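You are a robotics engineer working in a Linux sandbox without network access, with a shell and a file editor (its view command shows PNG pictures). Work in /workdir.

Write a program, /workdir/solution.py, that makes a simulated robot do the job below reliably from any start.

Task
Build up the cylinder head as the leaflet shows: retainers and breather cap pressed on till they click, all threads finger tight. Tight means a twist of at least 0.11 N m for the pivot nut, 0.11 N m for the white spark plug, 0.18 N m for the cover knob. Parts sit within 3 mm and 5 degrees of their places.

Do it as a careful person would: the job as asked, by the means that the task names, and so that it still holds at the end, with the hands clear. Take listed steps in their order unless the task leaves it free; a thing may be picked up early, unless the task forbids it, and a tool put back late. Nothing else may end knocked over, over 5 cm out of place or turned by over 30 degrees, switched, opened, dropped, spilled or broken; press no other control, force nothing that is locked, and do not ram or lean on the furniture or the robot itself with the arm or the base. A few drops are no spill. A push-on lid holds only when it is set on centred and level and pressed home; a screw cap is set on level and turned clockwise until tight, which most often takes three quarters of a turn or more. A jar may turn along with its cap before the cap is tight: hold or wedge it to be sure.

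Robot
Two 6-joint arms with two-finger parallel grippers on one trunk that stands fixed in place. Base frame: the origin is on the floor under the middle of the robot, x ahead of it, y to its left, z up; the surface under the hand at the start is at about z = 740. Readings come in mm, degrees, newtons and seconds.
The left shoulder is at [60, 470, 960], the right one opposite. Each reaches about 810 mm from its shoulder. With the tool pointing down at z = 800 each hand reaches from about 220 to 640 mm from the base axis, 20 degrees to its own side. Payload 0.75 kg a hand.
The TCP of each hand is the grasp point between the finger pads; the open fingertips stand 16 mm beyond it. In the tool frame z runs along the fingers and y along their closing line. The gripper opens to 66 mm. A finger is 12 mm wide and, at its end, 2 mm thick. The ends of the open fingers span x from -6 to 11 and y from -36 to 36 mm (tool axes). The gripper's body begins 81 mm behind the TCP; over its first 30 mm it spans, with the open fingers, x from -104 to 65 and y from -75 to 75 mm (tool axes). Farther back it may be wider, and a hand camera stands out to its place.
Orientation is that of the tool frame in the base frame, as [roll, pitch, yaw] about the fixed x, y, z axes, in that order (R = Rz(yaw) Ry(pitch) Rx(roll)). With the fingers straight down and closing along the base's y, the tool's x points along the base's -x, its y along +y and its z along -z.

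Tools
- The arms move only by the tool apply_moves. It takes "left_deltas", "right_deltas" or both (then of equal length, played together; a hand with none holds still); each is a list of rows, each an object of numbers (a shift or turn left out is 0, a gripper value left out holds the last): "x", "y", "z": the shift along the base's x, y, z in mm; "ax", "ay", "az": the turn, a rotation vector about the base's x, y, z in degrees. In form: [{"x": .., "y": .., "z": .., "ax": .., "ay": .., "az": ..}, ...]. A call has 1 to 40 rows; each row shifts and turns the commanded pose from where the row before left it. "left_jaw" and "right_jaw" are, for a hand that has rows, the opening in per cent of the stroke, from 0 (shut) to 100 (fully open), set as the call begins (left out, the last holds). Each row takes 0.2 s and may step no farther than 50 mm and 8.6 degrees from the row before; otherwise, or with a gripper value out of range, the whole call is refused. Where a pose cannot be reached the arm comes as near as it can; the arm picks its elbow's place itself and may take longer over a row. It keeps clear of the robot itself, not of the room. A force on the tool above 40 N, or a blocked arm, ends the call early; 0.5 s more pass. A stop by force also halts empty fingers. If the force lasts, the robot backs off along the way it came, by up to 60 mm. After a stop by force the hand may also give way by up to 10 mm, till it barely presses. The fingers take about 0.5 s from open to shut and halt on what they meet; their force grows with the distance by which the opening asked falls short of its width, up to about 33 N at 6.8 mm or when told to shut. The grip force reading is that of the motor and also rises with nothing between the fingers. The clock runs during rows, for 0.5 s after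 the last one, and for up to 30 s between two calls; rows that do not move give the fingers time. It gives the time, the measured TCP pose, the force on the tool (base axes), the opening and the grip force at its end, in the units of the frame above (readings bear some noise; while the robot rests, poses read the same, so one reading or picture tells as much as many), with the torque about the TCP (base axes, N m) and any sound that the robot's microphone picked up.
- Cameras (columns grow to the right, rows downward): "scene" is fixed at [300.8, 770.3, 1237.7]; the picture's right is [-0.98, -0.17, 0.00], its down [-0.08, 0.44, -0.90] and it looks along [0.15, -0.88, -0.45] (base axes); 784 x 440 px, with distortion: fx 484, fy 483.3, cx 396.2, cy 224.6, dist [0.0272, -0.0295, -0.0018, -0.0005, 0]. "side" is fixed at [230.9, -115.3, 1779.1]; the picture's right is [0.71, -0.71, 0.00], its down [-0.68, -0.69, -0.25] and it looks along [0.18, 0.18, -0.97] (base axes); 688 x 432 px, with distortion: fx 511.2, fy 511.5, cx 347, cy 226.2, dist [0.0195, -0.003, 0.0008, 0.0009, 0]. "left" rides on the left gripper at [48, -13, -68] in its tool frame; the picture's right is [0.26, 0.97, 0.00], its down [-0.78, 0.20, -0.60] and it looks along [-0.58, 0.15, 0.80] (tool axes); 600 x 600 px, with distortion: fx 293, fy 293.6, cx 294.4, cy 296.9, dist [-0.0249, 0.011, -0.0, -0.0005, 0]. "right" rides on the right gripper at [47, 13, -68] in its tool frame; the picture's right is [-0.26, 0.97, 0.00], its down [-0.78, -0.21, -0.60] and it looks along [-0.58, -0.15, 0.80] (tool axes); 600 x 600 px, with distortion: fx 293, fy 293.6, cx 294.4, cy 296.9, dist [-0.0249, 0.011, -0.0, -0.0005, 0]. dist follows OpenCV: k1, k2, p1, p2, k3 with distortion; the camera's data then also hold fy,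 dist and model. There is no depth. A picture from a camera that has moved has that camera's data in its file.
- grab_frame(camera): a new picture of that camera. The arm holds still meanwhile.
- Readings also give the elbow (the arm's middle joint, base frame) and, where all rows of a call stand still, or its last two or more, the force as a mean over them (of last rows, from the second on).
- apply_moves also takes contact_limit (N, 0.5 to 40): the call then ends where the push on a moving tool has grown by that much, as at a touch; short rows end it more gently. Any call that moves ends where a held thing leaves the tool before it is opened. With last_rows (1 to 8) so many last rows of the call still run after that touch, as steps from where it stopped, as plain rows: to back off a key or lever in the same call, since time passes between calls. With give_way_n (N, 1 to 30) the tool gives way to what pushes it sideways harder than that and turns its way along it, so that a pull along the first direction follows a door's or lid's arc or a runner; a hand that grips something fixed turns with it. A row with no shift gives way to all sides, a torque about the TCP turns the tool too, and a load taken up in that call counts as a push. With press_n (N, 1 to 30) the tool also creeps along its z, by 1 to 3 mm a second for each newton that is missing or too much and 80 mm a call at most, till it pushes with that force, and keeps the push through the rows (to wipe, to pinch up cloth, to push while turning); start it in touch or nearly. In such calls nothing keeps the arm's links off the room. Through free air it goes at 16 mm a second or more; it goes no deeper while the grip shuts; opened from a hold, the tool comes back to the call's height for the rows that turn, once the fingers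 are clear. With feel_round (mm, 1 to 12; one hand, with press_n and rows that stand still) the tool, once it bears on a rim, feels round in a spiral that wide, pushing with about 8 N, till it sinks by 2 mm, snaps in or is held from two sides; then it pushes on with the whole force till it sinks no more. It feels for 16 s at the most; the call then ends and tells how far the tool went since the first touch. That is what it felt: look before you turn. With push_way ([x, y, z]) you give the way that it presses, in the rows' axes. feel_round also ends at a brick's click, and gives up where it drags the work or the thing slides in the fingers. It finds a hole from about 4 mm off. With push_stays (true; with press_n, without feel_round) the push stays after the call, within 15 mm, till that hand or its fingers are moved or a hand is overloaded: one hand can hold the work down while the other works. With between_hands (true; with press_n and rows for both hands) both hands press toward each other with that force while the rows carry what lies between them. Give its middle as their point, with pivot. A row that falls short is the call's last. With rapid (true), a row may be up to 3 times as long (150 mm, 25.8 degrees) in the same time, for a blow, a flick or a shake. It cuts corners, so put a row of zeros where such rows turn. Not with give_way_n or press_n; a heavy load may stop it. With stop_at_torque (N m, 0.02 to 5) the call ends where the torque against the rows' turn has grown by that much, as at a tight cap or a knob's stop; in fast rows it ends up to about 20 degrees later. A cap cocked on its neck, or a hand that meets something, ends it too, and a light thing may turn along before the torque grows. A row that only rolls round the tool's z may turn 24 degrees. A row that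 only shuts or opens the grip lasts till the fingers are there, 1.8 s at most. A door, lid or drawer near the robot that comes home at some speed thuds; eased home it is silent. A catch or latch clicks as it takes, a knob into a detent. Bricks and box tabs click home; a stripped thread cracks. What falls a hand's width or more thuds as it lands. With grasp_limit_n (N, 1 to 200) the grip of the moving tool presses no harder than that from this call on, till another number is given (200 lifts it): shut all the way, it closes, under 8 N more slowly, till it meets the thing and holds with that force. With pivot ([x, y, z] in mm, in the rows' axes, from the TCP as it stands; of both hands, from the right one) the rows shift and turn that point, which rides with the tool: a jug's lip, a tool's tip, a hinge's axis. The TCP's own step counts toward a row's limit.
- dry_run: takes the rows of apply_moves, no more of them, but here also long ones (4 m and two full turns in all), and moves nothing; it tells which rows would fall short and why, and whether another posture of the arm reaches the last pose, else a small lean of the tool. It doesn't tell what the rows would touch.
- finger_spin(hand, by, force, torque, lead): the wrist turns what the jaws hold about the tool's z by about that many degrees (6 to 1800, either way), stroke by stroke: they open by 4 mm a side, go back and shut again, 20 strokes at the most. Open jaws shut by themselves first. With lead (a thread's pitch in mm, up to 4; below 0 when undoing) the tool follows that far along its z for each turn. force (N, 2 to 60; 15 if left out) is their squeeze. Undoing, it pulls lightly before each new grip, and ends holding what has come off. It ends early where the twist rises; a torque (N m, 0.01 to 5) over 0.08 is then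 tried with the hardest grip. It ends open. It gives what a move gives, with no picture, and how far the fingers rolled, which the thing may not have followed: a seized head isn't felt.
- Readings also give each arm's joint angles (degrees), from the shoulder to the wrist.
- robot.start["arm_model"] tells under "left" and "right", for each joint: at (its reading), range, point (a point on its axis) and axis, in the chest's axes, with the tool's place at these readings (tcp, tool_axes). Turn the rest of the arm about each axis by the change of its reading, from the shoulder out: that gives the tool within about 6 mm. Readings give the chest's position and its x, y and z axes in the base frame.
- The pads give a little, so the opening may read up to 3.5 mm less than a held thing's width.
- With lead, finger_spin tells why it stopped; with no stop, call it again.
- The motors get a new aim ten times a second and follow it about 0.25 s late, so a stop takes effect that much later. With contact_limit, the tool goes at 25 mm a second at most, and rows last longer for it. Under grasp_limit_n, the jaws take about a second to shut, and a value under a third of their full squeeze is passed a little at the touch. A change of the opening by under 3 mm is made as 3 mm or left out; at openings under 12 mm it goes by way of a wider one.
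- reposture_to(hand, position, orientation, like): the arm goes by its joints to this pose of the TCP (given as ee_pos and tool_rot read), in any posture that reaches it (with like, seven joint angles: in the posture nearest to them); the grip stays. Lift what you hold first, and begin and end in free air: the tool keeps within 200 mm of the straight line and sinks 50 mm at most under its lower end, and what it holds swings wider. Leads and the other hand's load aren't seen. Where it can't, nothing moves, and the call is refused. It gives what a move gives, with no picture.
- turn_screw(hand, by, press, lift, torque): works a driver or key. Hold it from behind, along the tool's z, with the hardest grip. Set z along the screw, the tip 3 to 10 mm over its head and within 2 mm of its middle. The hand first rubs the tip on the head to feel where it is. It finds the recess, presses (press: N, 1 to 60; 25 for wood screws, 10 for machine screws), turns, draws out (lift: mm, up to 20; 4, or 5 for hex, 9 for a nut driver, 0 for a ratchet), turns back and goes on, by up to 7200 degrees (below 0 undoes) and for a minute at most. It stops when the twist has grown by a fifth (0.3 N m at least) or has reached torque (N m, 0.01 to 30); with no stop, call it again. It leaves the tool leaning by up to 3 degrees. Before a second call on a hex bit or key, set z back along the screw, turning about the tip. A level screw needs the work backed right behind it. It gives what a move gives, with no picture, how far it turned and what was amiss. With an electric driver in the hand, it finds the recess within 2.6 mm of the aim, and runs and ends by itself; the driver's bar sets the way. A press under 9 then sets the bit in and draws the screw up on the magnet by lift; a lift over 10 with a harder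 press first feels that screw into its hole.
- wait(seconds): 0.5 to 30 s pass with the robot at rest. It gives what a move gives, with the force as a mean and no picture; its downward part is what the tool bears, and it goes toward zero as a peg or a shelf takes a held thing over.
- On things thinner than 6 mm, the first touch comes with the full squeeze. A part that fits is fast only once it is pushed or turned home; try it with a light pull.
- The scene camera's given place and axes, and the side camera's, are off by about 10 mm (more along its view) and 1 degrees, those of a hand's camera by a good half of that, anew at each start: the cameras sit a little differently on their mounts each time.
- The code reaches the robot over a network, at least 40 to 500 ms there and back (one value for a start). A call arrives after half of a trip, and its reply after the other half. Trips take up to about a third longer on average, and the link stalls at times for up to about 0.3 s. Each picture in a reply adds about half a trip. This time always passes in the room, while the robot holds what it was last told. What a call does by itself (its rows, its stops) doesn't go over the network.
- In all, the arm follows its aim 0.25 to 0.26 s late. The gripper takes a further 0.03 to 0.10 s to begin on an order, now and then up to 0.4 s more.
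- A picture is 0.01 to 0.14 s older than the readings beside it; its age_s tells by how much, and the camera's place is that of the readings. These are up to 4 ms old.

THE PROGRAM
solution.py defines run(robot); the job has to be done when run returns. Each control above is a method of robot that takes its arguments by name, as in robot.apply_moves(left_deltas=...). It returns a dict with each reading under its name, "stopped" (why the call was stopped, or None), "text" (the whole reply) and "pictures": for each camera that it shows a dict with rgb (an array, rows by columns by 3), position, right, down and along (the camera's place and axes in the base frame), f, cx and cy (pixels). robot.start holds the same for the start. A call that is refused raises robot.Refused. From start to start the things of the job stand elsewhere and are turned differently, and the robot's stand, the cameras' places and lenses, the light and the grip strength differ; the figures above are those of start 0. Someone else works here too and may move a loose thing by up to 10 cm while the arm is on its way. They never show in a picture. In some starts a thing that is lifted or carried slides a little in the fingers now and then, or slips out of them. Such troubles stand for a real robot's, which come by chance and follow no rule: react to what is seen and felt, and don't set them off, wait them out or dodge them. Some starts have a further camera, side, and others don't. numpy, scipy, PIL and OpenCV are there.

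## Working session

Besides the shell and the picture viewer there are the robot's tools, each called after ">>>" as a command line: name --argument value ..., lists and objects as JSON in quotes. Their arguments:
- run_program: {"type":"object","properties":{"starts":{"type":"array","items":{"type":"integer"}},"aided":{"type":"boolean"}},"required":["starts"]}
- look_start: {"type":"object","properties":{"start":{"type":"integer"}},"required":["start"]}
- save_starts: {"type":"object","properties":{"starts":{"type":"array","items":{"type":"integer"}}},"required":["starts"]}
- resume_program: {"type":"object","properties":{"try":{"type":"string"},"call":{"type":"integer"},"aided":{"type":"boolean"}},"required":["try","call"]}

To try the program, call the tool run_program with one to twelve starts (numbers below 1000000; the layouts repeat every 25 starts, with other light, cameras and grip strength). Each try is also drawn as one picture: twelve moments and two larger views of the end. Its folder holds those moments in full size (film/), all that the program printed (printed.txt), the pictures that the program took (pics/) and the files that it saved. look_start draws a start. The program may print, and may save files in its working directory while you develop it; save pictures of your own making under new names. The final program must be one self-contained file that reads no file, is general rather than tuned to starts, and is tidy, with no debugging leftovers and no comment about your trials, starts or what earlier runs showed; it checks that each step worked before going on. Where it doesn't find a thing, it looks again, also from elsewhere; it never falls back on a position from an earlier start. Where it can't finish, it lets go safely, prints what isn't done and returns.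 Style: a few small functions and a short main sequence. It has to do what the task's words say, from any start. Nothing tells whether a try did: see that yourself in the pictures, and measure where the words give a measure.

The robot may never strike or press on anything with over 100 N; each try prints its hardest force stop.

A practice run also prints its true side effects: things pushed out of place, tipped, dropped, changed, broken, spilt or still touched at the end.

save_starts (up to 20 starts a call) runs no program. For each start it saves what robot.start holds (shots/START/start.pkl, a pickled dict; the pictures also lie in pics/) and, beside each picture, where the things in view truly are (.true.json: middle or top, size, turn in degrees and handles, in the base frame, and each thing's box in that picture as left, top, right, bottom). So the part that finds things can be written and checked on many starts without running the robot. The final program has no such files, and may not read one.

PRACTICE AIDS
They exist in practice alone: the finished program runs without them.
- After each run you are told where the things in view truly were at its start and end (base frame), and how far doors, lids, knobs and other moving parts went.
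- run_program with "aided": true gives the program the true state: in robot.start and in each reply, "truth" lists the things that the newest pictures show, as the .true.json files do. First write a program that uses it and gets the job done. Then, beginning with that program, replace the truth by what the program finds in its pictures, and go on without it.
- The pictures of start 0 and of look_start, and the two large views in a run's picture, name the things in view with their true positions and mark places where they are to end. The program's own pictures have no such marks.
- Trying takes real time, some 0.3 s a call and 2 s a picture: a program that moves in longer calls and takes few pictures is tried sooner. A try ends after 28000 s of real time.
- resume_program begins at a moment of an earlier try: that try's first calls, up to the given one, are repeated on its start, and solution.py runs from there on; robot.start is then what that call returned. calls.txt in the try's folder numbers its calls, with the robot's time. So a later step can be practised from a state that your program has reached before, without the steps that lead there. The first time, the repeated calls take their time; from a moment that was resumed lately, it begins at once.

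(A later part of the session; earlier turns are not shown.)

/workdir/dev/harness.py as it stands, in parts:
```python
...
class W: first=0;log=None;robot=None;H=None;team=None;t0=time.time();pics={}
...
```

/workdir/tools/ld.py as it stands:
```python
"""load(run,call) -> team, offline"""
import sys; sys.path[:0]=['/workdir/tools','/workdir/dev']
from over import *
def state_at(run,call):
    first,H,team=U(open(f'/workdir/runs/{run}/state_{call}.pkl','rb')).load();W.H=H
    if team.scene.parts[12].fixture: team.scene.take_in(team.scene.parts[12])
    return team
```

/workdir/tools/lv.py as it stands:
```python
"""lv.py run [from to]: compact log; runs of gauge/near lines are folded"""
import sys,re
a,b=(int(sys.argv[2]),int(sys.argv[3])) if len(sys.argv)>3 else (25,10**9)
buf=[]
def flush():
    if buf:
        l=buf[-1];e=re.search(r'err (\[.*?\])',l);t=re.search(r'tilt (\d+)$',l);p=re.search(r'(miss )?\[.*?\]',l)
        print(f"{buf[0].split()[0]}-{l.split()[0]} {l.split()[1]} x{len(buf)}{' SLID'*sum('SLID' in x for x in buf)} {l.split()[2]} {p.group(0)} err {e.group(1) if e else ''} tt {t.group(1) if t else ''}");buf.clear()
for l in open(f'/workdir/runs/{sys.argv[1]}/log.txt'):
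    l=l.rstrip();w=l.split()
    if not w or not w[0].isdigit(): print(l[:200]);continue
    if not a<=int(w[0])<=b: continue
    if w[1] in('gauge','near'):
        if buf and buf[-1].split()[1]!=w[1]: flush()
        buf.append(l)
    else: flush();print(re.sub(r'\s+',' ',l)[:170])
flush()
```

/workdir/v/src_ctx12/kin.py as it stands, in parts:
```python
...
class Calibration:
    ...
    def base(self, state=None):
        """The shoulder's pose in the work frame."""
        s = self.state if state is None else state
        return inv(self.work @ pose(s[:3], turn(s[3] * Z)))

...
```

```bash
cd /workdir; python3 tools/lv.py 026_start76 100 250 | cut -c1-160 | grep -v "^[0-9-]* gauge" | head -90
```

```text
108 inspect 0.81 True [ -3.9 -19.5 96.2] tilt 0.2 yaw -0 |true [ -4.7 -20.1 107. ] err [ 0.8 0.6 -0.3] yaw 29 tilt 0
108 == retainer#2 placed=False t=192 real=419 cpu=69
108 plan retainer right cost 20 lean 54 w 20 gap 32.14060941788852 final True tilt 44
110 confirm [-211.1 160.5 0.2] tilt 89.6 yaw 64 0.19 |true [-106.5 -27.9 4. ] err [-106.1 185.3 -3.8] yaw 10 tilt 0
110 plan retainer left cost 27 lean 54 w 20 gap 27.306020702971356 final True tilt 39
113 confirm [-209.3 128.5 0.2] tilt 89.5 yaw -74 0.32 |true [-106.5 -27.9 4. ] err [-103.7 159.6 -3.8] yaw 10 tilt 0
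113 plan retainer right cost 41 lean -54 w 20 gap 28.69979052155729 final True tilt 41
116 !! SETBACK retainer the spring retainer is not where it was F [-4.6, -5.8, 3.2] T [-0.08, 0.09, 0.06] gap 65.6
117 == retainer#2 placed=False t=228 real=459 cpu=79
124 search
124 retainer [-205.4 50.3 1.4] tilt 105.5 yaw -180 0.17
124 == retainer#2 placed=False t=244 real=482 cpu=84
124 plan retainer right cost 17 lean -45 w 20 gap 32.29095454429505 final True tilt 29
127 confirm [-206.7 56.5 0.1] tilt 90.0 yaw -97 0.29 |true [-106.5 -27.9 4. ] err [-100.6 81. -3.9] yaw 10 tilt 0
127 plan retainer right cost 41 lean -81 w 20 gap 27.4 final False tilt 17
130 !! SETBACK retainer the spring retainer is not where it was F [-4.2, -7.4, 1.5] T [-0.05, 0.09, 0.05] gap 65.6
132 == retainer#2 placed=False t=279 real=523 cpu=92
139 search
139 retainer [-202.1 -58.9 1.5] tilt 105.2 yaw -178 0.40
139 == retainer#2 placed=False t=289 real=541 cpu=97
139 plan retainer right cost 22 lean -36 w 20 gap 32.4 final True tilt 39
142 weak look right None
142 confirm [-203.2 -23.6 0.1] tilt 90.0 yaw 66 0.27 |true [-106.5 -27.9 4. ] err [-98. 1.2 -3.9] yaw 10 tilt 0
142 plan retainer right cost 44 lean 54 w 20 gap 30.47918326993596 final True tilt 36
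144 confirm [-206.9 -40. 0.1] tilt 89.1 yaw -179 0.36 |true [-106.5 -27.9 4. ] err [-97. -12.1 -3.9] yaw 10 tilt 0
144 plan retainer right cost 22 lean -54 w 20 gap 32.14060941788852 final True tilt 35
147 confirm [-210.7 -6.5 0.1] tilt 89.9 yaw 68 0.20 |true [-106.5 -27.9 4. ] err [-105.5 18.2 -3.9] yaw 10 tilt 0
147 plan retainer right cost 40 lean -54 w 20 gap 28.85665602102193 final True tilt 41
150 !! SETBACK retainer the spring retainer is not where it was F [-4.5, -6.7, 2.1] T [-0.03, 0.15, 0.06] gap 28.6
151 == retainer#2 placed=False t=356 real=620 cpu=124
158 search
158 retainer [-208.4 -129.8 0. ] tilt 86.2 yaw -177 0.39
158 == retainer#2 placed=False t=374 real=641 cpu=129
158 plan retainer right cost 19 lean 54 w 20 gap 32.14060941788852 final True tilt 32
161 !! SETBACK retainer the spring retainer is not where it was F [2.3, 0.3, 2.7] T [-0.04, 0.07, 0.17] gap 65.6
162 == retainer#2 placed=False t=388 real=653 cpu=131
168 search
168 retainer [-106.6 -26. -0.1] tilt 0.0 yaw 131 0.35
168 == retainer#2 placed=False t=402 real=673 cpu=136
168 plan retainer right cost 13 lean 9 w 20 gap 32.4 final True tilt 9
170 confirm [-106.6 -27.2 0. ] tilt 0.0 yaw 109 0.32 |true [-106.5 -27.9 4. ] err [-0.1 0.6 -0.6] yaw 10 tilt 0
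172-174 near x2 0.91 miss [ 0.7 -0.4 -0.2] err [-0.2  0.  -0.6] tt 0
191 inspect 0.96 True [ -4. 20.2 120.6] tilt 1.1 yaw 30 |true [ -3.3 19.9 123. ] err [-0.6 0.3 1. ] yaw 12 tilt 0
191 == retainer#2 placed=True t=430 real=729 cpu=141
197 press [ -3. 22.3 130.7] roll -41.2 F [0.7, 1.6, 13.1] T [0.04, 0.01, 0.02] gap 12.2 snap 12
199 == retainer#3 placed=False t=440 real=747 cpu=142
199 plan retainer right cost 21 lean -54 w 20 gap 32.14060941788852 final True tilt 44
201 weak look right None
201 confirm [-194.9 87.9 -3. ] tilt 44.2 yaw 1 0.19 |true [ 17. 112.3 4. ] err [-214.3 -24.4 -4.6] yaw -132 tilt 0
201 plan retainer right cost 13 lean 45 w 20 gap 32.29095454429505 final True tilt 1
203 confirm [-209.6 82.7 0.2] tilt 90.7 yaw -91 0.33 |true [ 17. 112.3 4. ] err [-226.7 -32.9 -3.8] yaw -132 tilt 0
203 plan retainer right cost 47 lean 90 w 20 gap 27.299999999999997 final False tilt 30
205 confirm [-206.5 83.2 0.2] tilt 89.6 yaw 49 0.28 |true [ 17. 112.3 4. ] err [-225.7 -31.6 -3.8] yaw -132 tilt 0
205 plan retainer right cost 26 lean 54 w 20 gap 34.23918470738586 final True tilt 36
207 confirm [-209. 97.9 0.1] tilt 90.0 yaw -179 0.48 |true [ 17. 112.3 4. ] err [-222.7 -14.4 -3.9] yaw -132 tilt 0
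207 !! SETBACK retainer it is unclear how the spring retainer lies F [-5.8, -10.5, 2.1] T [0.18, 0.02, 0.04] gap 65.6
208 == retainer#3 placed=False t=473 real=799 cpu=157
208 plan retainer right cost 19 lean -45 w 20 gap 32.29095454429505 final True tilt 45
210 weak look right None
210 confirm [-194.7 93.9 -2.8] tilt 46.2 yaw 1 0.28 |true [ 17. 112.3 4. ] err [-214.1 -18.5 -4.5] yaw -132 tilt 0
210 plan retainer right cost 14 lean 45 w 20 gap 32.29095454429505 final True tilt 1
212 confirm [-209.9 80.1 0.2] tilt 90.2 yaw -90 0.32 |true [ 17. 112.3 4. ] err [-226.9 -35.5 -3.8] yaw -132 tilt 0
212 plan retainer right cost 39 lean 90 w 20 gap 27.299999999999997 final False tilt 30
214 confirm [-207. 81.9 -0. ] tilt 87.3 yaw 50 0.34 |true [ 17. 112.3 4. ] err [-226.2 -32.9 -3.9] yaw -132 tilt 0
214 plan retainer right cost 30 lean 54 w 20 gap 27.306020702971356 final True tilt 39
214 !! SETBACK retainer there is no free way F [-6.8, -8.2, 1.8] T [0.07, -0.15, 0.09] gap 65.6
215 == retainer#3 placed=False t=510 real=851 cpu=178
215 plan retainer left cost 31 lean -54 w 20 gap 34.23918470738586 final True tilt 39
218 !! SETBACK retainer the spring retainer is not where it was F [-5.2, 10.1, 1.8] T [0.1, -0.04, 0.04] gap 34.0
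220 == retainer#3 placed=False t=526 real=869 cpu=182
221 !! SETBACK retainer there is no free way F [-0.8, -0.2, -5.1] T [-0.16, -0.07, 0.05] gap 34.0
223 == retainer#3 placed=False t=530 real=872 cpu=183
230 search
230 retainer [-213.2 212.4 0. ] tilt 79.8 yaw -179 0.33
230 == retainer#3 placed=False t=539 real=888 cpu=187
230 plan retainer left cost 22 lean 54 w 20 gap 32.400000000000006 final True tilt 29
232 !! SETBACK retainer the spring retainer is not where it was F [-5.5, 9.7, 1.7] T [0.05, 0.04, -0.12] gap 66.0
233 == retainer#3 placed=False t=552 real=901 cpu=190
239 search
239 retainer [-211.1 143.1 0.4] tilt 92.7 yaw 136 0.07
239 == retainer#3 placed=False t=560 real=916 cpu=194
239 plan retainer right cost 32 lean -36 w 20 gap 27.271334557100573 final True tilt 51
240 !! SETBACK retainer there is no free way F [6.4, -0.1, 2.9] T [0.01, 0.12, 0.11] gap 65.6
241 == retainer#3 placed=False t=588 real=959 cpu=214
241 plan retainer right cost 26 lean -36 w 20 gap 27.271334557100573 final True tilt 51
241 !! SETBACK retainer there is no free way F [-2.3, -1.1, -0.7] T [-0.05, -0.03, 0.06] gap 65.6
242 == retainer#3 placed=False t=608 real=993 cpu=234
242 plan retainer right cost 29 lean -36 w 20 gap 27.271334557100573 final True tilt 51
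242 !! SETBACK retainer there is no free way F [4.9, -0.3, 2.9] T [-0.07, 0.12, 0.12] gap 65.6
243 == retainer#3 placed=False t=629 real=1026 cpu=254
```

```bash
cd /workdir; python3 tools/over.py 026_start76 600 0.8 3 110 144 201 ; python3 - <<'EOF'
import sys; sys.path[:0]=['/workdir/tools']
from ld import *
t=state_at('026_start76',108);print(t.scene.deck.min(0),t.scene.deck.max(0),t.scene.home[:3,3],t.arms[0].cal.base()[:3,3],W.H)
EOF
```

```text
[-751.1 -589.1  -40. ] [-225.2  919.3   90. ] [28.4 22.1 -0. ] [-376.4  631.5  210.7] [ 426. -171.  750.]
```

View /workdir/v/a.png

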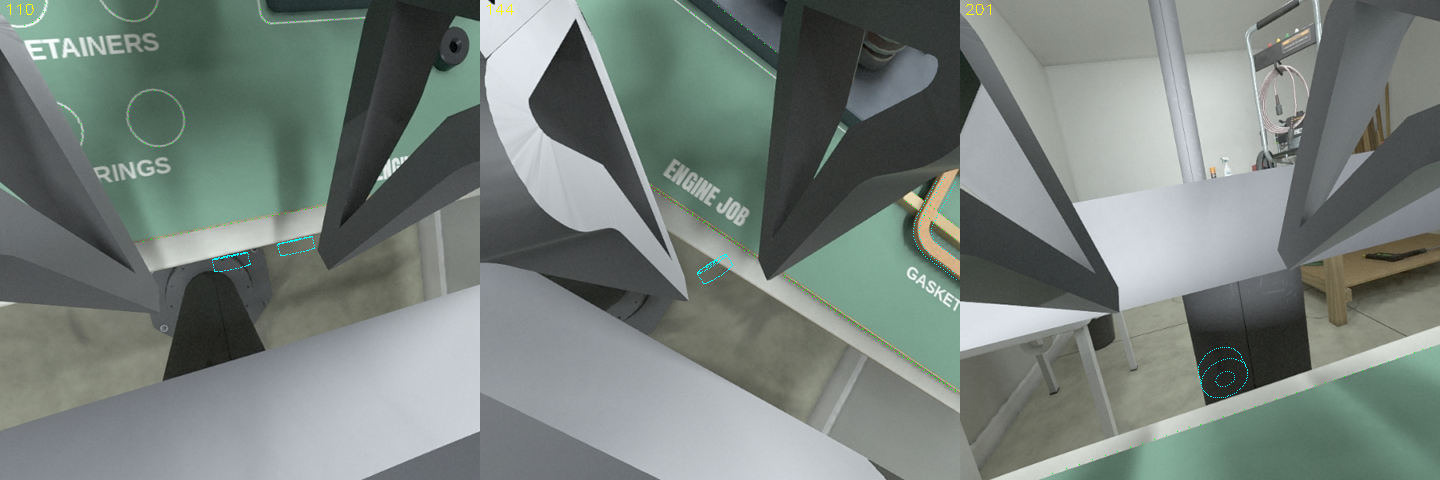

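```bash
cd /workdir; python3 tools/lv.py 026_start84 164 470 | cut -c1-150 | head -90
```

```text
164 == rod#4 placed=False t=236 real=524 cpu=59
164 plan rod left cost 16 lean 36 w 6.5 gap 18.91303589385496 final True tilt 36
167 confirm [ 80.9 150.3 -0. ] tilt 0.0 yaw 0 0.00 |true [ 80. 150. 47.] err [ 0.9 0.3 -0. ] yaw 0 tilt 0
169-175 near x4 0.97 miss [ 0.3  0.7 -0.2] err [ 3.6 -0.2 -0.1] tt 0
178-194 gauge x9 0.90 [41.3 22.2 90.9] err [ 0.9  0.5 -1.1] tt 3
196 weak look left 0.5969230769230769
196-196 gauge x1 0.91 [42.5 18.7 44.3] err [ 0.6 -1.4 -0.7] tt 2
196 caught [ 42.1 21.2 131.9] roll 44.9 F [4.4, -6.8, 6.3] T [-0.02, -0.02, -0.05] gap 5.2 [42.5 18.7 44.3]
198-212 gauge x8 0.92 [41.5 20.5 92.7] err [ 0.1  0.5 -1.3] tt 3
212 caught [ 42.2 22.7 180.7] roll 42.2 F [-3.3, 3.0, 2.6] T [0.03, 0.13, -0.02] gap 5.2 [41.5 20.5 92.7]
214-226 gauge x7 0.89 [41.8 20.9 91.9] err [0.6 1.  2.8] tt 2
226 caught [ 43.3 22.1 176.2] roll 43.2 F [1.5, -2.6, 3.1] T [0.1, 0.04, -0.01] gap 5.2 [41.8 20.9 91.9]
228-242 gauge x8 0.80 [ 45.3  16.8 103. ] err [-0.1  2.8  7. ] tt 2
242 caught [ 46.7 16.4 183.1] roll 45.4 F [-8.1, 6.5, 6.3] T [0.02, -0.06, 0.11] gap 5.2 [ 45.3 16.8 103. ]
244-258 gauge x8 0.81 [ 43.3  16.8 103.7] err [-0.1  1.7  7.6] tt 3
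258 caught [ 42.9 18.3 183. ] roll 49.0 F [-5.6, 4.2, 6.7] T [-0.14, -0.01, -0.02] gap 5.2 [ 43.3 16.8 103.7]
260-272 gauge x7 0.87 [42.6 20.5 89.1] err [0.3 1.4 6.1] tt 1
274 weak look left 0.6241610738255033
274-274 gauge x1 0.81 [41.7 21.2 44.2] err [0.1 2.1 6.2] tt 1
274 caught [ 42.8 20.8 124.6] roll 53.8 F [2.3, -1.8, 10.4] T [0.14, 0.14, 0.02] gap 5.2 [41.7 21.2 44.2]
276 !! SETBACK rod stopped in row 5 (left hand): the force on the tool passed its limit at 40 N (the readings are from after the F [7.0, -7.7, -0.2] T
277 == rod#4 placed=False t=349 real=792 cpu=78
279 !! SETBACK rod the push rod can't be put there as it is held F [0.9, -1.6, -4.8] T [0.04, -0.2, -0.05] gap 5.2
281 == rod#4 placed=False t=354 real=805 cpu=78
285-291 gauge x4 SLID 0.79 [-134.4  230.6    2.9] err [-2.4  0.2 -0.7] tt 41
293 aside [-134.4 230.6 2.9] tilt 41.0 yaw -106 0.00 |true [-139.5 200.5 39. ] err [-2.4 0.2 -0.7] yaw -85 tilt 41
293 == rod#4 placed=False t=369 real=828 cpu=80
293 plan rod left cost 12 lean 36 w 6.5 gap 18.91303589385496 final True tilt 18
295 confirm [-137.1 235.5 3.3] tilt 89.8 yaw 76 0.44 |true [-143.7 188.5 4. ] err [-4.7 1.3 -0.5] yaw -104 tilt 90
295 plan rod left cost 26 lean -72 w 6.5 gap 18.947904080569636 final True tilt 18
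297 confirm [-134.3 237.6 3.6] tilt 88.7 yaw 76 0.56 |true [-143.7 188.5 4. ] err [-2.1 3.5 0.7] yaw -104 tilt 90
299-301 near x2 0.74 miss [-0.8  1.3  0.3] err [-1.6  4.8  0.7] tt 90
304-314 gauge x6 0.88 [ 42.6  18.4 101. ] err [0.9 4.2 5. ] tt 179
314 caught [ 43.1 22.3 186.7] roll -64.4 F [-5.1, 3.6, 9.3] T [0.03, 0.1, 0.13] gap 5.2 [ 42.6 18.4 101. ]
316-320 gauge x3 0.93 [ 42.2  20.  100. ] err [0.6 5.2 4. ] tt 178
320 caught [ 42.9 22.3 186.6] roll -63.6 F [-6.0, 4.3, 7.3] T [-0.07, 0.01, 0.08] gap 5.2 [ 42.2 20. 100. ]
322-332 gauge x6 0.93 [42.3 19.3 99.9] err [0.5 4.5 3.9] tt 179
332 caught [ 42.6 21.6 186.7] roll -63.2 F [-5.5, 3.8, 8.6] T [0.05, 0.08, 0.07] gap 5.2 [42.3 19.3 99.9]
334-342 gauge x5 0.90 [42.2 16.4 99.7] err [0.5 2.9 3.6] tt 178
342 caught [ 44.5 21.3 186.3] roll -62.3 F [-4.5, 4.3, 9.0] T [0.07, 0.02, 0.09] gap 5.4 [42.2 16.4 99.7]
344-360 gauge x9 0.97 [42.2 23.5 40.6] err [0.3 4.5 2.6] tt 179
364 inspect 0.91 True [42.1 19.8 37.2] tilt 0.4 yaw 105 |true [41.3 19.3 85. ] err [ 0.7 0.8 -0.8] yaw 60 tilt 180
364 == rod#5 placed=False t=440 real=1001 cpu=91
364 plan rod left cost 18 lean 36 w 6.5 gap 18.91303589385496 final True tilt 36
366 confirm [ 81.2 200.7 0. ] tilt 0.4 yaw 0 0.00 |true [ 82.5 197.6 47. ] err [-1. 3. 0.] yaw 0 tilt 0
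368-372 near x3 0.97 miss [ 1.3 -0.4  0.6] err [ 1.5  3.2 -0. ] tt 0
375-375 gauge x1 0.93 [ 79.8 199.2  57.9] err [ 0.3  3.1 -1.1] tt 1
375 !! SETBACK rod there is no free way F [1.0, -1.3, -5.7] T [-0.09, -0.09, -0.04] gap 5.6
376 == rod#5 placed=False t=473 real=1056 cpu=109
377 !! SETBACK rod the push rod can't be put there as it is held F [3.8, -2.9, 1.6] T [0.07, 0.12, 0.02] gap 5.6
378 == rod#5 placed=False t=475 real=1059 cpu=109
381-385 gauge x3 0.64 [-181.8  199.     1.5] err [-1.8  1.2 -2.2] tt 35
387 aside [-181.8 199. 1.5] tilt 37.5 yaw 15 0.00 |true [-152.4 205.7 41. ] err [-1.8 1.2 -2.2] yaw 14 tilt 35
387 == rod#5 placed=False t=486 real=1076 cpu=111
387 plan rod left cost 19 lean 45 w 6.5 gap 18.98597507010058 final True tilt 8
389 confirm [-188.9 201.5 4.4] tilt 90.6 yaw 14 0.33 |true [-140.3 210.5 4. ] err [-3. 2.5 -0.1] yaw 16 tilt 90
389 plan rod left cost 38 lean 63 w 6.5 gap 18.986404404689335 final True tilt 28
391 confirm [-187.2 196.8 6.5] tilt 92.4 yaw 18 0.34 |true [-140.3 210.5 4. ] err [-2.3 1.2 0.5] yaw 16 tilt 90
393-401 near x5 0.55 miss [-1.1 -0.5 -1.6] err [-3.5 -1.   0.5] tt 90
405-405 gauge x1 0.82 [-186.   194.9   37.9] err [-3.5  0.8 -1.7] tt 90
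407 weak look left 0.5267857142857143
407-407 gauge x1 0.90 [ 39.6 -26.1 115.9] err [ 2.2  2.7 -1.1] tt 2
409 weak look left 0.6132596685082873
409-409 gauge x1 0.89 [ 42.6 -21.9  95.6] err [ 2.4  2.8 -0.4] tt 2
411 weak look left 0.5515463917525774
411-411 gauge x1 0.89 [ 41.2 -20.3  96.5] err [ 2.1  2.8 -0.5] tt 2
413 weak look left 0.5797872340425532
413-413 gauge x1 0.92 [ 40.9 -20.7  98.5] err [ 1.9  2.9 -0.5] tt 2
415 weak look left 0.5714285714285714
415-415 gauge x1 0.91 [ 41.1 -19.8  95.6] err [ 2.   3.1 -0.4] tt 2
417 weak look left 0.582010582010582
417-417 gauge x1 0.93 [ 41.4 -21.1  98.2] err [ 2.   2.7 -0.9] tt 2
419 weak look left 0.5555555555555556
419-419 gauge x1 0.90 [ 41.1 -19.6  96. ] err [ 2.7  2.8 -1. ] tt 2
421 weak look left 0.5894736842105263
421-421 gauge x1 0.91 [ 43.4 -20.9  95.8] err [ 3.3  2.9 -0.3] tt 2
421 caught [ 35. -20.6 183.9] roll -83.2 F [1.0, -2.6, 4.7] T [0.19, 0.06, -0.03] gap 5.2 [ 43.4 -20.9 95.8]
423 weak look left 0.5527950310559007
423-423 gauge x1 0.90 [ 45.7 -20.7 102.7] err [ 4.5  2.7 -0.4] tt 2
425 weak look left 0.5972222222222222
425-425 gauge x1 0.93 [ 38.6 -22.9  99.5] err [ 4.5  2.7 -0.5] tt 4
427 weak look left 0.5777777777777777
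427-427 gauge x1 0.89 [ 39.1 -19.6  96.1] err [5.4 3.2 0.1] tt 5
429 weak look left 0.5580357142857143
429-429 gauge x1 0.89 [ 40.6 -19.8  97.4] err [4.6 2.5 0.4] tt 5
431 weak look left 0.6036036036036037
431-431 gauge x1 0.89 [ 41.  -18.2  96.2] err [4.9 2.4 0.2] tt 4
433 weak look left 0.5565610859728507
433-433 gauge x1 0.87 [ 39.8 -18.8  98.1] err [4.8 3.2 0.1] tt 5
435 weak look left 0.5733333333333334
```

```bash
cd /workdir; python3 tools/over.py 026_start84 600 1.2 2 196 421; python3 tools/lv.py 026_start84 470 700 | cut -c1-150 | grep -v "weak look\| gauge x1 " | head -60
```

```text
471-475 gauge x3 0.92 [ 40.5 -17.3  95.7] err [ 8.2  1.2 -0.3] tt 0
477-479 gauge x2 0.90 [ 42.3 -20.4  95.8] err [ 8.1  0.3 -0.2] tt 2
479 caught [ 29.1 -18.6 182.1] roll -93.7 F [0.3, -0.5, 3.0] T [0.11, 0.12, 0.09] gap 5.2 [ 42.3 -20.4 95.8]
489 caught [ 30.1 -22.8 182.6] roll -90.5 F [-2.5, 5.2, 4.0] T [0.05, 0.07, -0.1] gap 5.2 [ 42.1 -23.9 96. ]
493-495 gauge x2 0.87 [ 44.4 -21.1  96.8] err [ 9.3  1.6 -0.2] tt 2
501 caught [ 32.8 -21.3 182.7] roll -88.2 F [-4.4, 9.1, 4.8] T [0.14, 0.11, -0.04] gap 5.2 [ 45.4 -21. 96.1]
503-509 gauge x4 0.89 [ 39.2 -19.4  96.6] err [ 9.6  0.8 -0.4] tt 2
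511 caught [ 28.4 -22.3 182.3] roll -88.8 F [-4.5, 10.1, 4.4] T [0.19, 0.12, 0.09] gap 5.2 [ 40.5 -22.3 95.8]
513 !! SETBACK rod the push rod does not go in F [-1.1, 3.1, -2.8] T [-0.09, 0.01, -0.08] gap 5.2
514 == rod#5 placed=False t=627 real=1402 cpu=156
518-524 gauge x4 0.88 [-86.7 264.9   3.2] err [ -1.3   4.6 -10.4] tt 92
526 aside [-86.7 264.9 3.2] tilt 88.4 yaw 83 0.34 |true [-38.5 259.7 15. ] err [ -1.3 4.6 -10.4] yaw 1 tilt 92
526 == rod#5 placed=False t=643 real=1427 cpu=158
526 plan rod left cost 47 lean -90 w 6.5 gap 18.5 final False tilt 2
528 confirm [ 5.9 265.1 3.5] tilt 88.7 yaw 2 0.32 |true [-38.5 260.7 4. ] err [-2.6 3.1 0.6] yaw 1 tilt 90
530-536 near x4 0.38 miss [ 0.1 -0.   0.8] err [-2.   5.   0.6] tt 90
539-545 gauge x4 0.73 [-189.2  141.8    6.6] err [-0.5  1.   0.3] tt 91
548 aside [-190. 141.2 6.9] tilt 91.9 yaw 19 0.32 |true [-148.1 164.6 5. ] err [-1.5 0.6 0.4] yaw 31 tilt 91
548 == rod#5 placed=False t=673 real=1476 cpu=164
548 plan rod left cost 33 lean 45 w 6.5 gap 18.986404404689335 final True tilt 47
550 confirm [-109.8 187.3 8.9] tilt 94.7 yaw -150 0.41 |true [-148.1 165.6 4. ] err [-2.2 -1.7 1.1] yaw 31 tilt 90
552-554 near x2 0.62 miss [-0.1 -0.2 -0.2] err [-3.  -1.8  1.1] tt 90
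557 !! SETBACK rod there is no free way F [7.4, -5.3, -5.7] T [-0.14, -0.1, -0.03] gap 5.2
559 == rod#5 placed=False t=703 real=1523 cpu=180
562-566 gauge x3 SLID 0.89 [ 10.9 277.5  -4. ] err [ -3.4   1.5 -13.8] tt 94
569 aside [ 10.5 277. -4.2] tilt 94.8 yaw -89 0.41 |true [ 13.6 322.8 6. ] err [ -3.8 1. -14.1] yaw 93 tilt 94
569 == rod#5 placed=False t=716 real=1546 cpu=182
569 !! SETBACK rod no hand can take the push rod F [5.9, -0.1, -5.1] T [0.03, -0.1, 0.02] gap 19.1
571 == rod#5 placed=False t=722 real=1554 cpu=186
577 search
577 rod [ 55.7 219.9 -2.1] tilt 78.3 yaw 82 0.19
577 == rod#5 placed=False t=735 real=1573 cpu=191
577 plan rod left cost 46 lean -99 w 6.5 gap 18.97147310176921 final False tilt 26
579 !! SETBACK rod the push rod is not where it was F [-2.3, 4.1, 1.6] T [0.12, 0.03, -0.16] gap 66.1
581 == rod#5 placed=False t=747 real=1587 cpu=195
587 search
587 rod [-85.3 212.4 3.7] tilt 90.2 yaw -90 0.23
587 == rod#5 placed=False t=761 real=1608 cpu=200
587 plan rod left cost 45 lean -90 w 6.5 gap 18.5 final False tilt 0
589 !! SETBACK rod the push rod is not where it was F [6.0, -4.6, -4.2] T [-0.05, 0.0, -0.06] gap 66.1
591 == rod#5 placed=False t=775 real=1624 cpu=204
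597 search
597 rod [-88.7 237. 10.2] tilt 96.1 yaw -90 0.18
597 == rod#5 placed=False t=784 real=1640 cpu=210
597 plan rod left cost 22 lean 45 w 6.5 gap 18.91303589385496 final True tilt 41
599 !! SETBACK rod the push rod is not where it was F [5.7, -3.0, -4.6] T [0.0, 0.01, -0.17] gap 66.1
601 == rod#5 placed=False t=800 real=1656 cpu=212
607 search
607 rod [-70.5 121.8 9.2] tilt 94.9 yaw 65 0.17
607 == rod#5 placed=False t=813 real=1676 cpu=217
607 plan rod left cost 44 lean -99 w 6.5 gap 18.97147310176921 final False tilt 4
609 confirm [-73.3 118.6 2.7] tilt 88.7 yaw -117 0.13 |true [ 13.6 322.8 4. ] err [ -65.7 -162.3 -0.2] yaw 92 tilt 90
611-619 near x5 0.41 miss [ 0.  -0.5  1. ] err [ -66.  -163.2   -0.2] tt 90
620 !! SETBACK rod the fingers did not close on the push rod F [-0.9, 0.4, -3.4] T [-0.09, -0.05, -0.08] gap 0.0
622 == rod#5 placed=False t=834 real=1703 cpu=221
622 plan rod left cost 33 lean 63 w 6.5 gap 18.986404404689335 final True tilt 25
625 confirm [-88. 239. 2.] tilt 86.5 yaw 91 0.08 |true [ 13.6 322.8 4. ] err [-100.5 -130.7 0.9] yaw 92 tilt 90
625 plan rod right cost 29 lean -63 w 6.5 gap 18.981984094664277 final True tilt 28
628 !! SETBACK rod the push rod is not where it was F [-6.1, -12.6, 1.9] T [-0.07, 0.02, -0.1] gap 65.5
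630 == rod#5 placed=False t=861 real=1736 cpu=229
```

View /workdir/v/a.png

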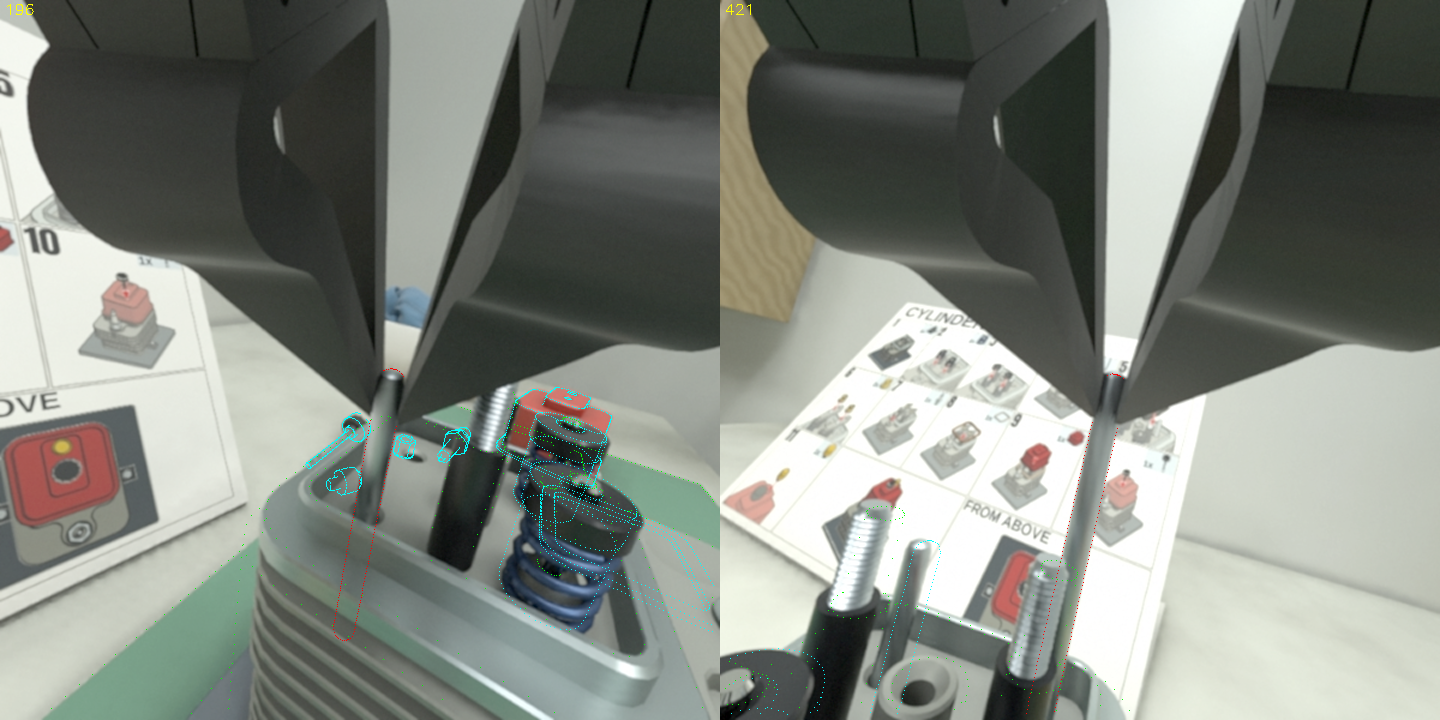

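```bash
cd /workdir; python3 tools/lv.py 026_start88 0 30 | grep -a "nut\|room"; python3 tools/lv.py 026_start88 81 200 | cut -c1-150 | head -40; python3 tools/lv.py 026_start88 585 750 | cut -c1-150 | grep -v " gauge x1 " | head -50
```

```text
24 nut [-102.5 317.8 -0. ] tilt 0.0 yaw 62 0.43
24 nut [-36.5 392.9 2.6] tilt 180.0 yaw 40 0.30
81 inspect 0.99 True [ -3.9 -19.6 98.2] tilt 0.3 yaw -15 |true [ -4. -20. 107.] err [0.2 0.3 1.7] yaw -1 tilt 0
81 == retainer#2 placed=False t=136 real=323 cpu=46
81 plan retainer left cost 5 lean 0 w 20 gap 32.4 final True tilt 0
83 confirm [-43.6 156.4 0. ] tilt 0.0 yaw 37 0.52 |true [-43. 156. 4.] err [-0.6 0.4 -0.6] yaw -36 tilt 0
85-89 near x3 0.82 miss [-0.7 -0.4 -0.6] err [-0.5  0.5 -0.6] tt 0
92-102 gauge x6 0.77 [ -3.5  19.8 126.5] err [-0.4 -0.3 -0.2] tt 4
102 caught [ -3. 19.7 133.3] roll -43.0 F [-10.5, 10.8, 5.3] T [-0.04, 0.06, 0.0] gap 19.6 [ -3.5 19.8 126.5]
104-112 gauge x5 0.88 [ -2.  19. 130.] err [-0.9  0.   1.4] tt 4
112 caught [ -0.8 19.2 135.2] roll -43.1 F [-9.5, 9.5, 4.5] T [0.01, -0.06, 0.03] gap 19.5 [ -2. 19. 130.]
114-120 gauge x4 0.80 [ -2.8  19.3 127.3] err [ 0.2  0.3 -0.3] tt 2
120 caught [ -2.6 19.2 134.3] roll -44.2 F [2.5, -1.3, 6.4] T [0.16, 0.19, -0.05] gap 19.5 [ -2.8 19.3 127.3]
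122-126 gauge x3 0.85 [ -1.3  19.4 129. ] err [-0.2 -0.6  0.3] tt 3
126 caught [ -0.5 19.4 135.1] roll -44.3 F [-1.3, 3.4, 7.1] T [0.2, 0.11, -0.14] gap 19.5 [ -1.3 19.4 129. ]
128-134 gauge x4 0.81 [ -3.9  20.4 124.6] err [ 0.1  0.3 -0. ] tt 1
134 caught [ -3.9 20.3 131.4] roll -44.9 F [-5.0, 5.6, 0.8] T [-0.01, 0.03, -0.06] gap 19.5 [ -3.9 20.4 124.6]
136-144 gauge x5 SLID 0.83 [ -3.1  20.6 130.2] err [-1.6 -0.3  2.5] tt 11
144 caught [ -1. 21. 134.3] roll -45.2 F [-9.2, 9.5, 5.2] T [0.05, 0.13, -0.07] gap 19.4 [ -3.1 20.6 130.2]
146-152 gauge x4 0.86 [ -3.1  18.  128.5] err [-1.1  0.  -0.2] tt 4
152 caught [ -3.1 17.8 134.3] roll -51.6 F [-7.6, 7.6, 4.7] T [0.1, 0.14, -0.05] gap 19.2 [ -3.1 18. 128.5]
154-158 gauge x3 0.91 [ -0.5  20.2 128.5] err [-0.4  0.2 -0.2] tt 1
158 caught [ -0.9 20.1 134.6] roll -53.5 F [-1.5, 2.3, 5.1] T [0.11, 0.16, -0.07] gap 19.2 [ -0.5 20.2 128.5]
160-168 gauge x5 0.89 [ -4.9  19.1 126.6] err [-0.9 -0.  -0.1] tt 3
168 caught [ -5.8 18.8 132.9] roll -55.4 F [1.5, -0.6, 3.7] T [0.07, 0.1, -0.1] gap 19.2 [ -4.9 19.1 126.6]
170-170 gauge x1 0.93 [ -6.6  18.5 134.5] err [-1.6 -0.6  0.9] tt 3
170 !! SETBACK retainer the spring retainer does not go in F [2.0, -1.4, -3.6] T [-0.06, 0.08, 0.01] gap 19.2
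172 == retainer#2 placed=False t=208 real=499 cpu=55
176-180 gauge x3 0.88 [-20.2 143.5   4.5] err [-1.1  0.1  0.6] tt 20
182 aside [-20.2 143.5 4.5] tilt 22.2 yaw 14 0.52 |true [-18. 144. 7.] err [-1.1 0.1 0.6] yaw -4 tilt 20
182 == retainer#2 placed=False t=221 real=523 cpu=57
182 plan retainer left cost 5 lean 18 w 20 gap 32.4 final True tilt 4
184 confirm [-20.8 144.1 0. ] tilt 0.0 yaw 156 0.54 |true [-20. 144. 4.] err [-0.8 0.1 -0.6] yaw -6 tilt 0
184 plan retainer left cost 5 lean 0 w 20 gap 32.4 final True tilt 0
186 confirm [-20.7 144.2 6.7] tilt 180.0 yaw -8 0.51 |true [-20. 144. 4.] err [-0.7 0.2 -0.6] yaw -6 tilt 0
188-194 near x4 0.81 miss [-1.   0.5 -0. ] err [-0.8  0.2 -0.6] tt 0
197-199 gauge x2 0.90 [ -5.1  21.1 146.4] err [-0.2  0.1  1.8] tt 0
585 tight [ 18. 20. 138.9] tilt 0.4 yaw -22 0.84 True |true [ 18. 20. 145.] err [-0. -0. 0.2] yaw -172 tilt 0
585 == nut#9 placed=False t=686 real=1530 cpu=126
585 plan nut left cost 58 lean 135 w 13.5 gap 27.467624099467642 final False tilt 45
587 !! SETBACK nut the pivot nut is not where it was F [5.0, 0.4, -0.3] T [0.02, 0.04, -0.1] gap 65.9
588 == nut#9 placed=False t=695 real=1542 cpu=130
594 search
594 nut [-35. 391.5 -10. ] tilt 0.0 yaw -22 0.07
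594 == nut#9 placed=False t=702 real=1554 cpu=133
594 plan nut left cost 9 lean 18 w 13.5 gap 28.034368716398536 final True tilt 18
596 !! SETBACK nut the pivot nut is not where it was F [-6.6, 0.2, 3.8] T [0.03, 0.12, -0.02] gap 65.9
598 == nut#9 placed=False t=713 real=1565 cpu=135
604 search
604 nut None 0.07
623 survey
623 nut [-35.5 393.6 2.6] tilt 180.0 yaw 6 0.03
623 plug [ 135. -210.5 0.6] tilt 88.7 yaw 154 0.24
623 gasket [ -75.1 -165.4 8.1] tilt 0.0 yaw 0 0.38
623 cover [ -61.8 -314.4 -0.7] tilt 0.6 yaw -130 0.38
623 knob [162.7 71.3 -5.6] tilt 82.5 yaw 94 0.27
623 cap [ 15.5 -207.8 8.9] tilt 89.1 yaw 126 0.40
623 == nut#9 placed=False t=769 real=1654 cpu=162
623 plan nut left cost 63 lean 135 w 13.5 gap 27.467624099467642 final False tilt 45
626 confirm [-36.1 390.7 -10. ] tilt 0.0 yaw 172 0.01 |true [-36. 392. -3.] err [-0.1 -1.3 -0.7] yaw -54 tilt 180
626 plan nut left cost 10 lean 18 w 13.5 gap 28.034368716398536 final True tilt 18
628 !! SETBACK nut the pivot nut is not where it was F [-6.0, 0.7, 1.9] T [-0.07, 0.05, -0.05] gap 65.9
629 == nut#9 placed=False t=807 real=1689 cpu=168
635 search
635 nut None 0.01
654 survey
654 nut [ 82. -151. 21.] tilt 0.0 yaw 14 0.02
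654 plug [ 135. -210.6 0.3] tilt 88.3 yaw 153 0.23
654 gasket [ -75. -165.6 8. ] tilt 0.0 yaw -180 0.43
654 cover [ -61.7 -314.3 -0.9] tilt 0.3 yaw -130 0.43
654 knob [163.5 71.2 -7.7] tilt 80.5 yaw 94 0.27
654 cap [ 15.4 -208. 9. ] tilt 89.4 yaw 127 0.44
654 == nut#9 placed=False t=846 real=1763 cpu=193
654 plan nut right cost 9 lean 27 w 13.5 gap 28.25620930582703 final True tilt 27
656 confirm [ 84.4 -150.1 21. ] tilt 0.0 yaw 62 0.18 |true [ 18. 20. 145.] err [ 66.4 -170.1 -117.7] yaw -172 tilt 0
658-660 near x2 0.42 miss [0.1 1.2 0. ] err [  64.5 -170.6 -117.7] tt 0
661 !! SETBACK nut the fingers did not close on the pivot nut F [-2.1, -3.3, 2.6] T [-0.16, 0.08, 0.03] gap 0.0
664 == nut#9 placed=False t=875 real=1792 cpu=195
664 plan nut right cost 17 lean 27 w 13.5 gap 28.25620930582703 final True tilt 27
667 confirm [ 82.7 -150.6 21. ] tilt 0.0 yaw 54 0.13 |true [ 18. 20. 145.] err [ 64.7 -170.6 -117.7] yaw -172 tilt 0
669-673 near x3 0.37 miss [ 0.4 -0.7  0.2] err [  63.6 -170.2 -117.7] tt 0
674 !! SETBACK nut the fingers did not close on the pivot nut F [-6.2, -5.0, 2.1] T [-0.08, 0.06, -0.14] gap 0.0
677 == nut#9 placed=False t=889 real=1819 cpu=198
677 plan nut right cost 11 lean 27 w 13.5 gap 28.25620930582703 final True tilt 28
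680 confirm [ 82.6 -150.4 21. ] tilt 0.0 yaw 100 0.17 |true [ 18. 20. 145.] err [ 64.6 -170.4 -117.7] yaw -172 tilt 0
682-684 near x2 0.31 miss [-0.7  0.2 -0. ] err [  63.7 -170.4 -117.7] tt 0
685 !! SETBACK nut the fingers did not close on the pivot nut F [-4.0, -3.2, 2.1] T [-0.11, 0.11, 0.04] gap 0.0
```

```bash
cd /workdir; awk '$1>=92 && $1<=170' runs/026_start88/log.txt | grep gauge | sed -e 's/dhold.*gap/gap/' -e 's/  */ /g' | cut -c1-130
```

```text
92 gauge 0.78 [-43.2 156.7 39.5] tilt 1.4 yaw -9 gap 19.6 |true [-43. 156. 43.] err [-0.3 0.6 -0.1] yaw -36 tilt 1
94 gauge 0.78 [ -4.2 20.7 150.4] tilt 0.3 yaw -0 gap 19.6 |true [ -4. 21. 154.] err [-0.1 -0.3 -0.2] yaw -28 tilt 2
96 gauge 0.76 [ -5. 21. 132.2] tilt 1.3 yaw 0 gap 19.6 |true [ -5. 21. 136.] err [ 0. -0.1 -0.4] yaw -27 tilt 3
98 gauge 0.79 [ -4.9 20.1 133.2] tilt 1.2 yaw -0 gap 19.6 |true [ -5. 20. 137.] err [ 0.2 0.1 -0.4] yaw -28 tilt 3
100 gauge 0.80 [ -4.5 20.1 133.4] tilt 1.2 yaw -0 gap 19.6 |true [ -4. 20. 137.] err [-0.4 0.1 -0.3] yaw -28 tilt 3
102 gauge 0.77 [ -3.5 19.8 126.5] tilt 1.7 yaw -0 gap 19.6 |true [ -3. 20. 130.] err [-0.4 -0.3 -0.2] yaw -27 tilt 4
104 gauge 0.83 [ -3.2 18.9 139.1] tilt 2.6 yaw 0 gap 19.6 |true [ -2. 19. 141.] err [-1.1 -0.2 1.4] yaw -27 tilt 4
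106 gauge 0.80 [ -4.1 20.3 128.4] tilt 1.4 yaw 0 gap 19.6 |true [ -3. 21. 130.] err [-1.1 -0.7 1.8] yaw -27 tilt 3
108 gauge 0.86 [ -2.9 18.9 135.2] tilt 1.3 yaw -0 gap 19.6 |true [ -2. 19. 137.] err [-0.8 -0. 1.5] yaw -27 tilt 2
110 gauge 0.90 [ -3.9 19.5 136.2] tilt 1.5 yaw -0 gap 19.6 |true [ -3. 20. 138.] err [-0.8 -0.5 1.5] yaw -27 tilt 3
112 gauge 0.88 [ -2. 19. 130.] tilt 1.7 yaw -0 gap 19.5 |true [ -1. 19. 132.] err [-0.9 0. 1.4] yaw -27 tilt 4
114 gauge 0.87 [ -1.2 19.2 134.6] tilt 2.1 yaw -0 gap 19.5 |true [ -1. 19. 138.] err [-0.1 0.2 -0.1] yaw -27 tilt 4
116 gauge 0.81 [ -3.8 21.8 129.7] tilt 0.3 yaw 0 gap 19.5 |true [ -4. 22. 133.] err [ 0.2 -0.2 0.1] yaw -27 tilt 2
118 gauge 0.80 [ -4.1 19.5 130. ] tilt 0.5 yaw -0 gap 19.5 |true [ -4. 20. 134.] err [-0.1 -0.5 -0.6] yaw -27 tilt 2
120 gauge 0.80 [ -2.8 19.3 127.3] tilt 0.4 yaw 0 gap 19.5 |true [ -3. 19. 131.] err [ 0.2 0.3 -0.3] yaw -27 tilt 2
122 gauge 0.89 [ -2.7 18.4 137.2] tilt 0.7 yaw 0 gap 19.5 |true [ -2. 19. 140.] err [-0.7 -0.6 0.6] yaw -26 tilt 2
124 gauge 0.83 [ -2.3 20.6 132. ] tilt 1.0 yaw 0 gap 19.5 |true [ -2. 21. 135.] err [-0.2 -0.5 0.4] yaw -27 tilt 2
126 gauge 0.85 [ -1.3 19.4 129. ] tilt 1.4 yaw 0 gap 19.5 |true [ -1. 20. 132.] err [-0.2 -0.6 0.3] yaw -26 tilt 3
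128 gauge 0.87 [ -0. 18.6 134.8] tilt 1.5 yaw 1 gap 19.5 |true [ 0. 19. 138.] err [ 0.1 -0.4 0.2] yaw -26 tilt 2
130 gauge 0.86 [ -4.7 20.2 129.6] tilt 0.4 yaw 0 gap 19.5 |true [ -5. 20. 133.] err [ 0.3 0.2 -0. ] yaw -26 tilt 1
132 gauge 0.84 [ -5.7 19.2 132. ] tilt 0.4 yaw -0 gap 19.5 |true [ -6. 19. 135.] err [0.3 0.2 0.4] yaw -27 tilt 1
134 gauge 0.81 [ -3.9 20.4 124.6] tilt 0.2 yaw 0 gap 19.5 |true [ -4. 20. 128.] err [ 0.1 0.3 -0. ] yaw -26 tilt 1
136 gauge 0.85 [ -6.6 20.2 136.1] tilt 0.5 yaw 0 gap 19.5 |true [ -5. 21. 136.] err [-1.5 -0.8 3.4] yaw -26 tilt 1
138 gauge 0.87 [ -3.9 20.9 135.6] tilt 0.6 yaw -0 gap 19.5 |true [ -2. 21. 136.] err [-1.9 -0.1 3. ] yaw -27 tilt 1
140 gauge 0.85 [ -3.8 21.1 135.4] tilt 0.7 yaw 0 gap 19.5 |true [ -2. 22. 136.] err [-1.9 -0.9 2.8] yaw -26 tilt 1
142 gauge 0.84 [ -4.1 21.3 135.9] tilt 0.7 yaw -0 gap 19.5 |true [ -2. 22. 136.] err [-2.1 -0.7 3.2] yaw -26 tilt 1
144 gauge 0.83 SLID [ -3.1 20.6 130.2] tilt 8.8 yaw 0 gap 19.4 |true [ -1. 21. 131.] err [-1.6 -0.3 2.5] yaw -22 tilt 11
146 gauge 0.86 [ -1. 19.8 134.9] tilt 10.1 yaw 1 gap 19.2 |true [ 0. 20. 138.] err [-0.5 -0.1 0.2] yaw -20 tilt 12
148 gauge 0.90 [ -5.7 17.2 130.9] tilt 1.9 yaw 0 gap 19.2 |true [ -5. 17. 134.] err [-0.6 0.1 0.2] yaw -21 tilt 4
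150 gauge 0.85 [ -4.2 19. 131.5] tilt 1.3 yaw -0 gap 19.2 |true [ -3. 19. 135.] err [-1.1 -0. -0.1] yaw -22 tilt 3
152 gauge 0.86 [ -3.1 18. 128.5] tilt 0.7 yaw 0 gap 19.2 |true [ -2. 18. 132.] err [-1.1 0. -0.2] yaw -21 tilt 4
154 gauge 0.90 [ -2.5 18. 132.6] tilt 3.4 yaw 1 gap 19.2 |true [ -2. 18. 136.] err [-0.3 -0. -0. ] yaw -20 tilt 4
156 gauge 0.91 [ -1.4 20.6 129.7] tilt 1.2 yaw 0 gap 19.2 |true [ -1. 21. 133.] err [-0.3 -0.4 0. ] yaw -21 tilt 1
158 gauge 0.91 [ -0.5 20.2 128.5] tilt 1.2 yaw 1 gap 19.2 |true [ 0. 20. 132.] err [-0.4 0.2 -0.2] yaw -20 tilt 1
160 gauge 0.92 [ -0.5 21.3 134.5] tilt 1.5 yaw 1 gap 19.2 |true [ 0. 21. 138.] err [-0.4 0.3 -0.1] yaw -20 tilt 1
162 gauge 0.92 [ -7.3 18.9 134.1] tilt 1.2 yaw 0 gap 19.2 |true [ -7. 19. 138.] err [-0.3 -0.1 -0.5] yaw -21 tilt 2
164 gauge 0.89 [ -6.7 19.8 134.4] tilt 1.3 yaw 0 gap 19.2 |true [ -6. 20. 138.] err [-0.7 -0.3 -0.3] yaw -20 tilt 3
166 gauge 0.94 [ -6.8 19.1 137.1] tilt 1.1 yaw -0 gap 19.2 |true [ -6. 19. 141.] err [-0.7 0. -0.5] yaw -21 tilt 3
168 gauge 0.89 [ -4.9 19.1 126.6] tilt 1.4 yaw 1 gap 19.2 |true [ -4. 19. 130.] err [-0.9 -0. -0.1] yaw -20 tilt 3
170 gauge 0.93 [ -6.6 18.5 134.5] tilt 1.4 yaw 1 gap 19.2 |true [ -5. 19. 137.] err [-1.6 -0.6 0.9] yaw -20 tilt 3
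```

```bash
cd /workdir; python3 tools/over.py 026_start88 200 2.4 4 100 102n 118 120n 132 134n 166 168n
```

```text
(no output)
```

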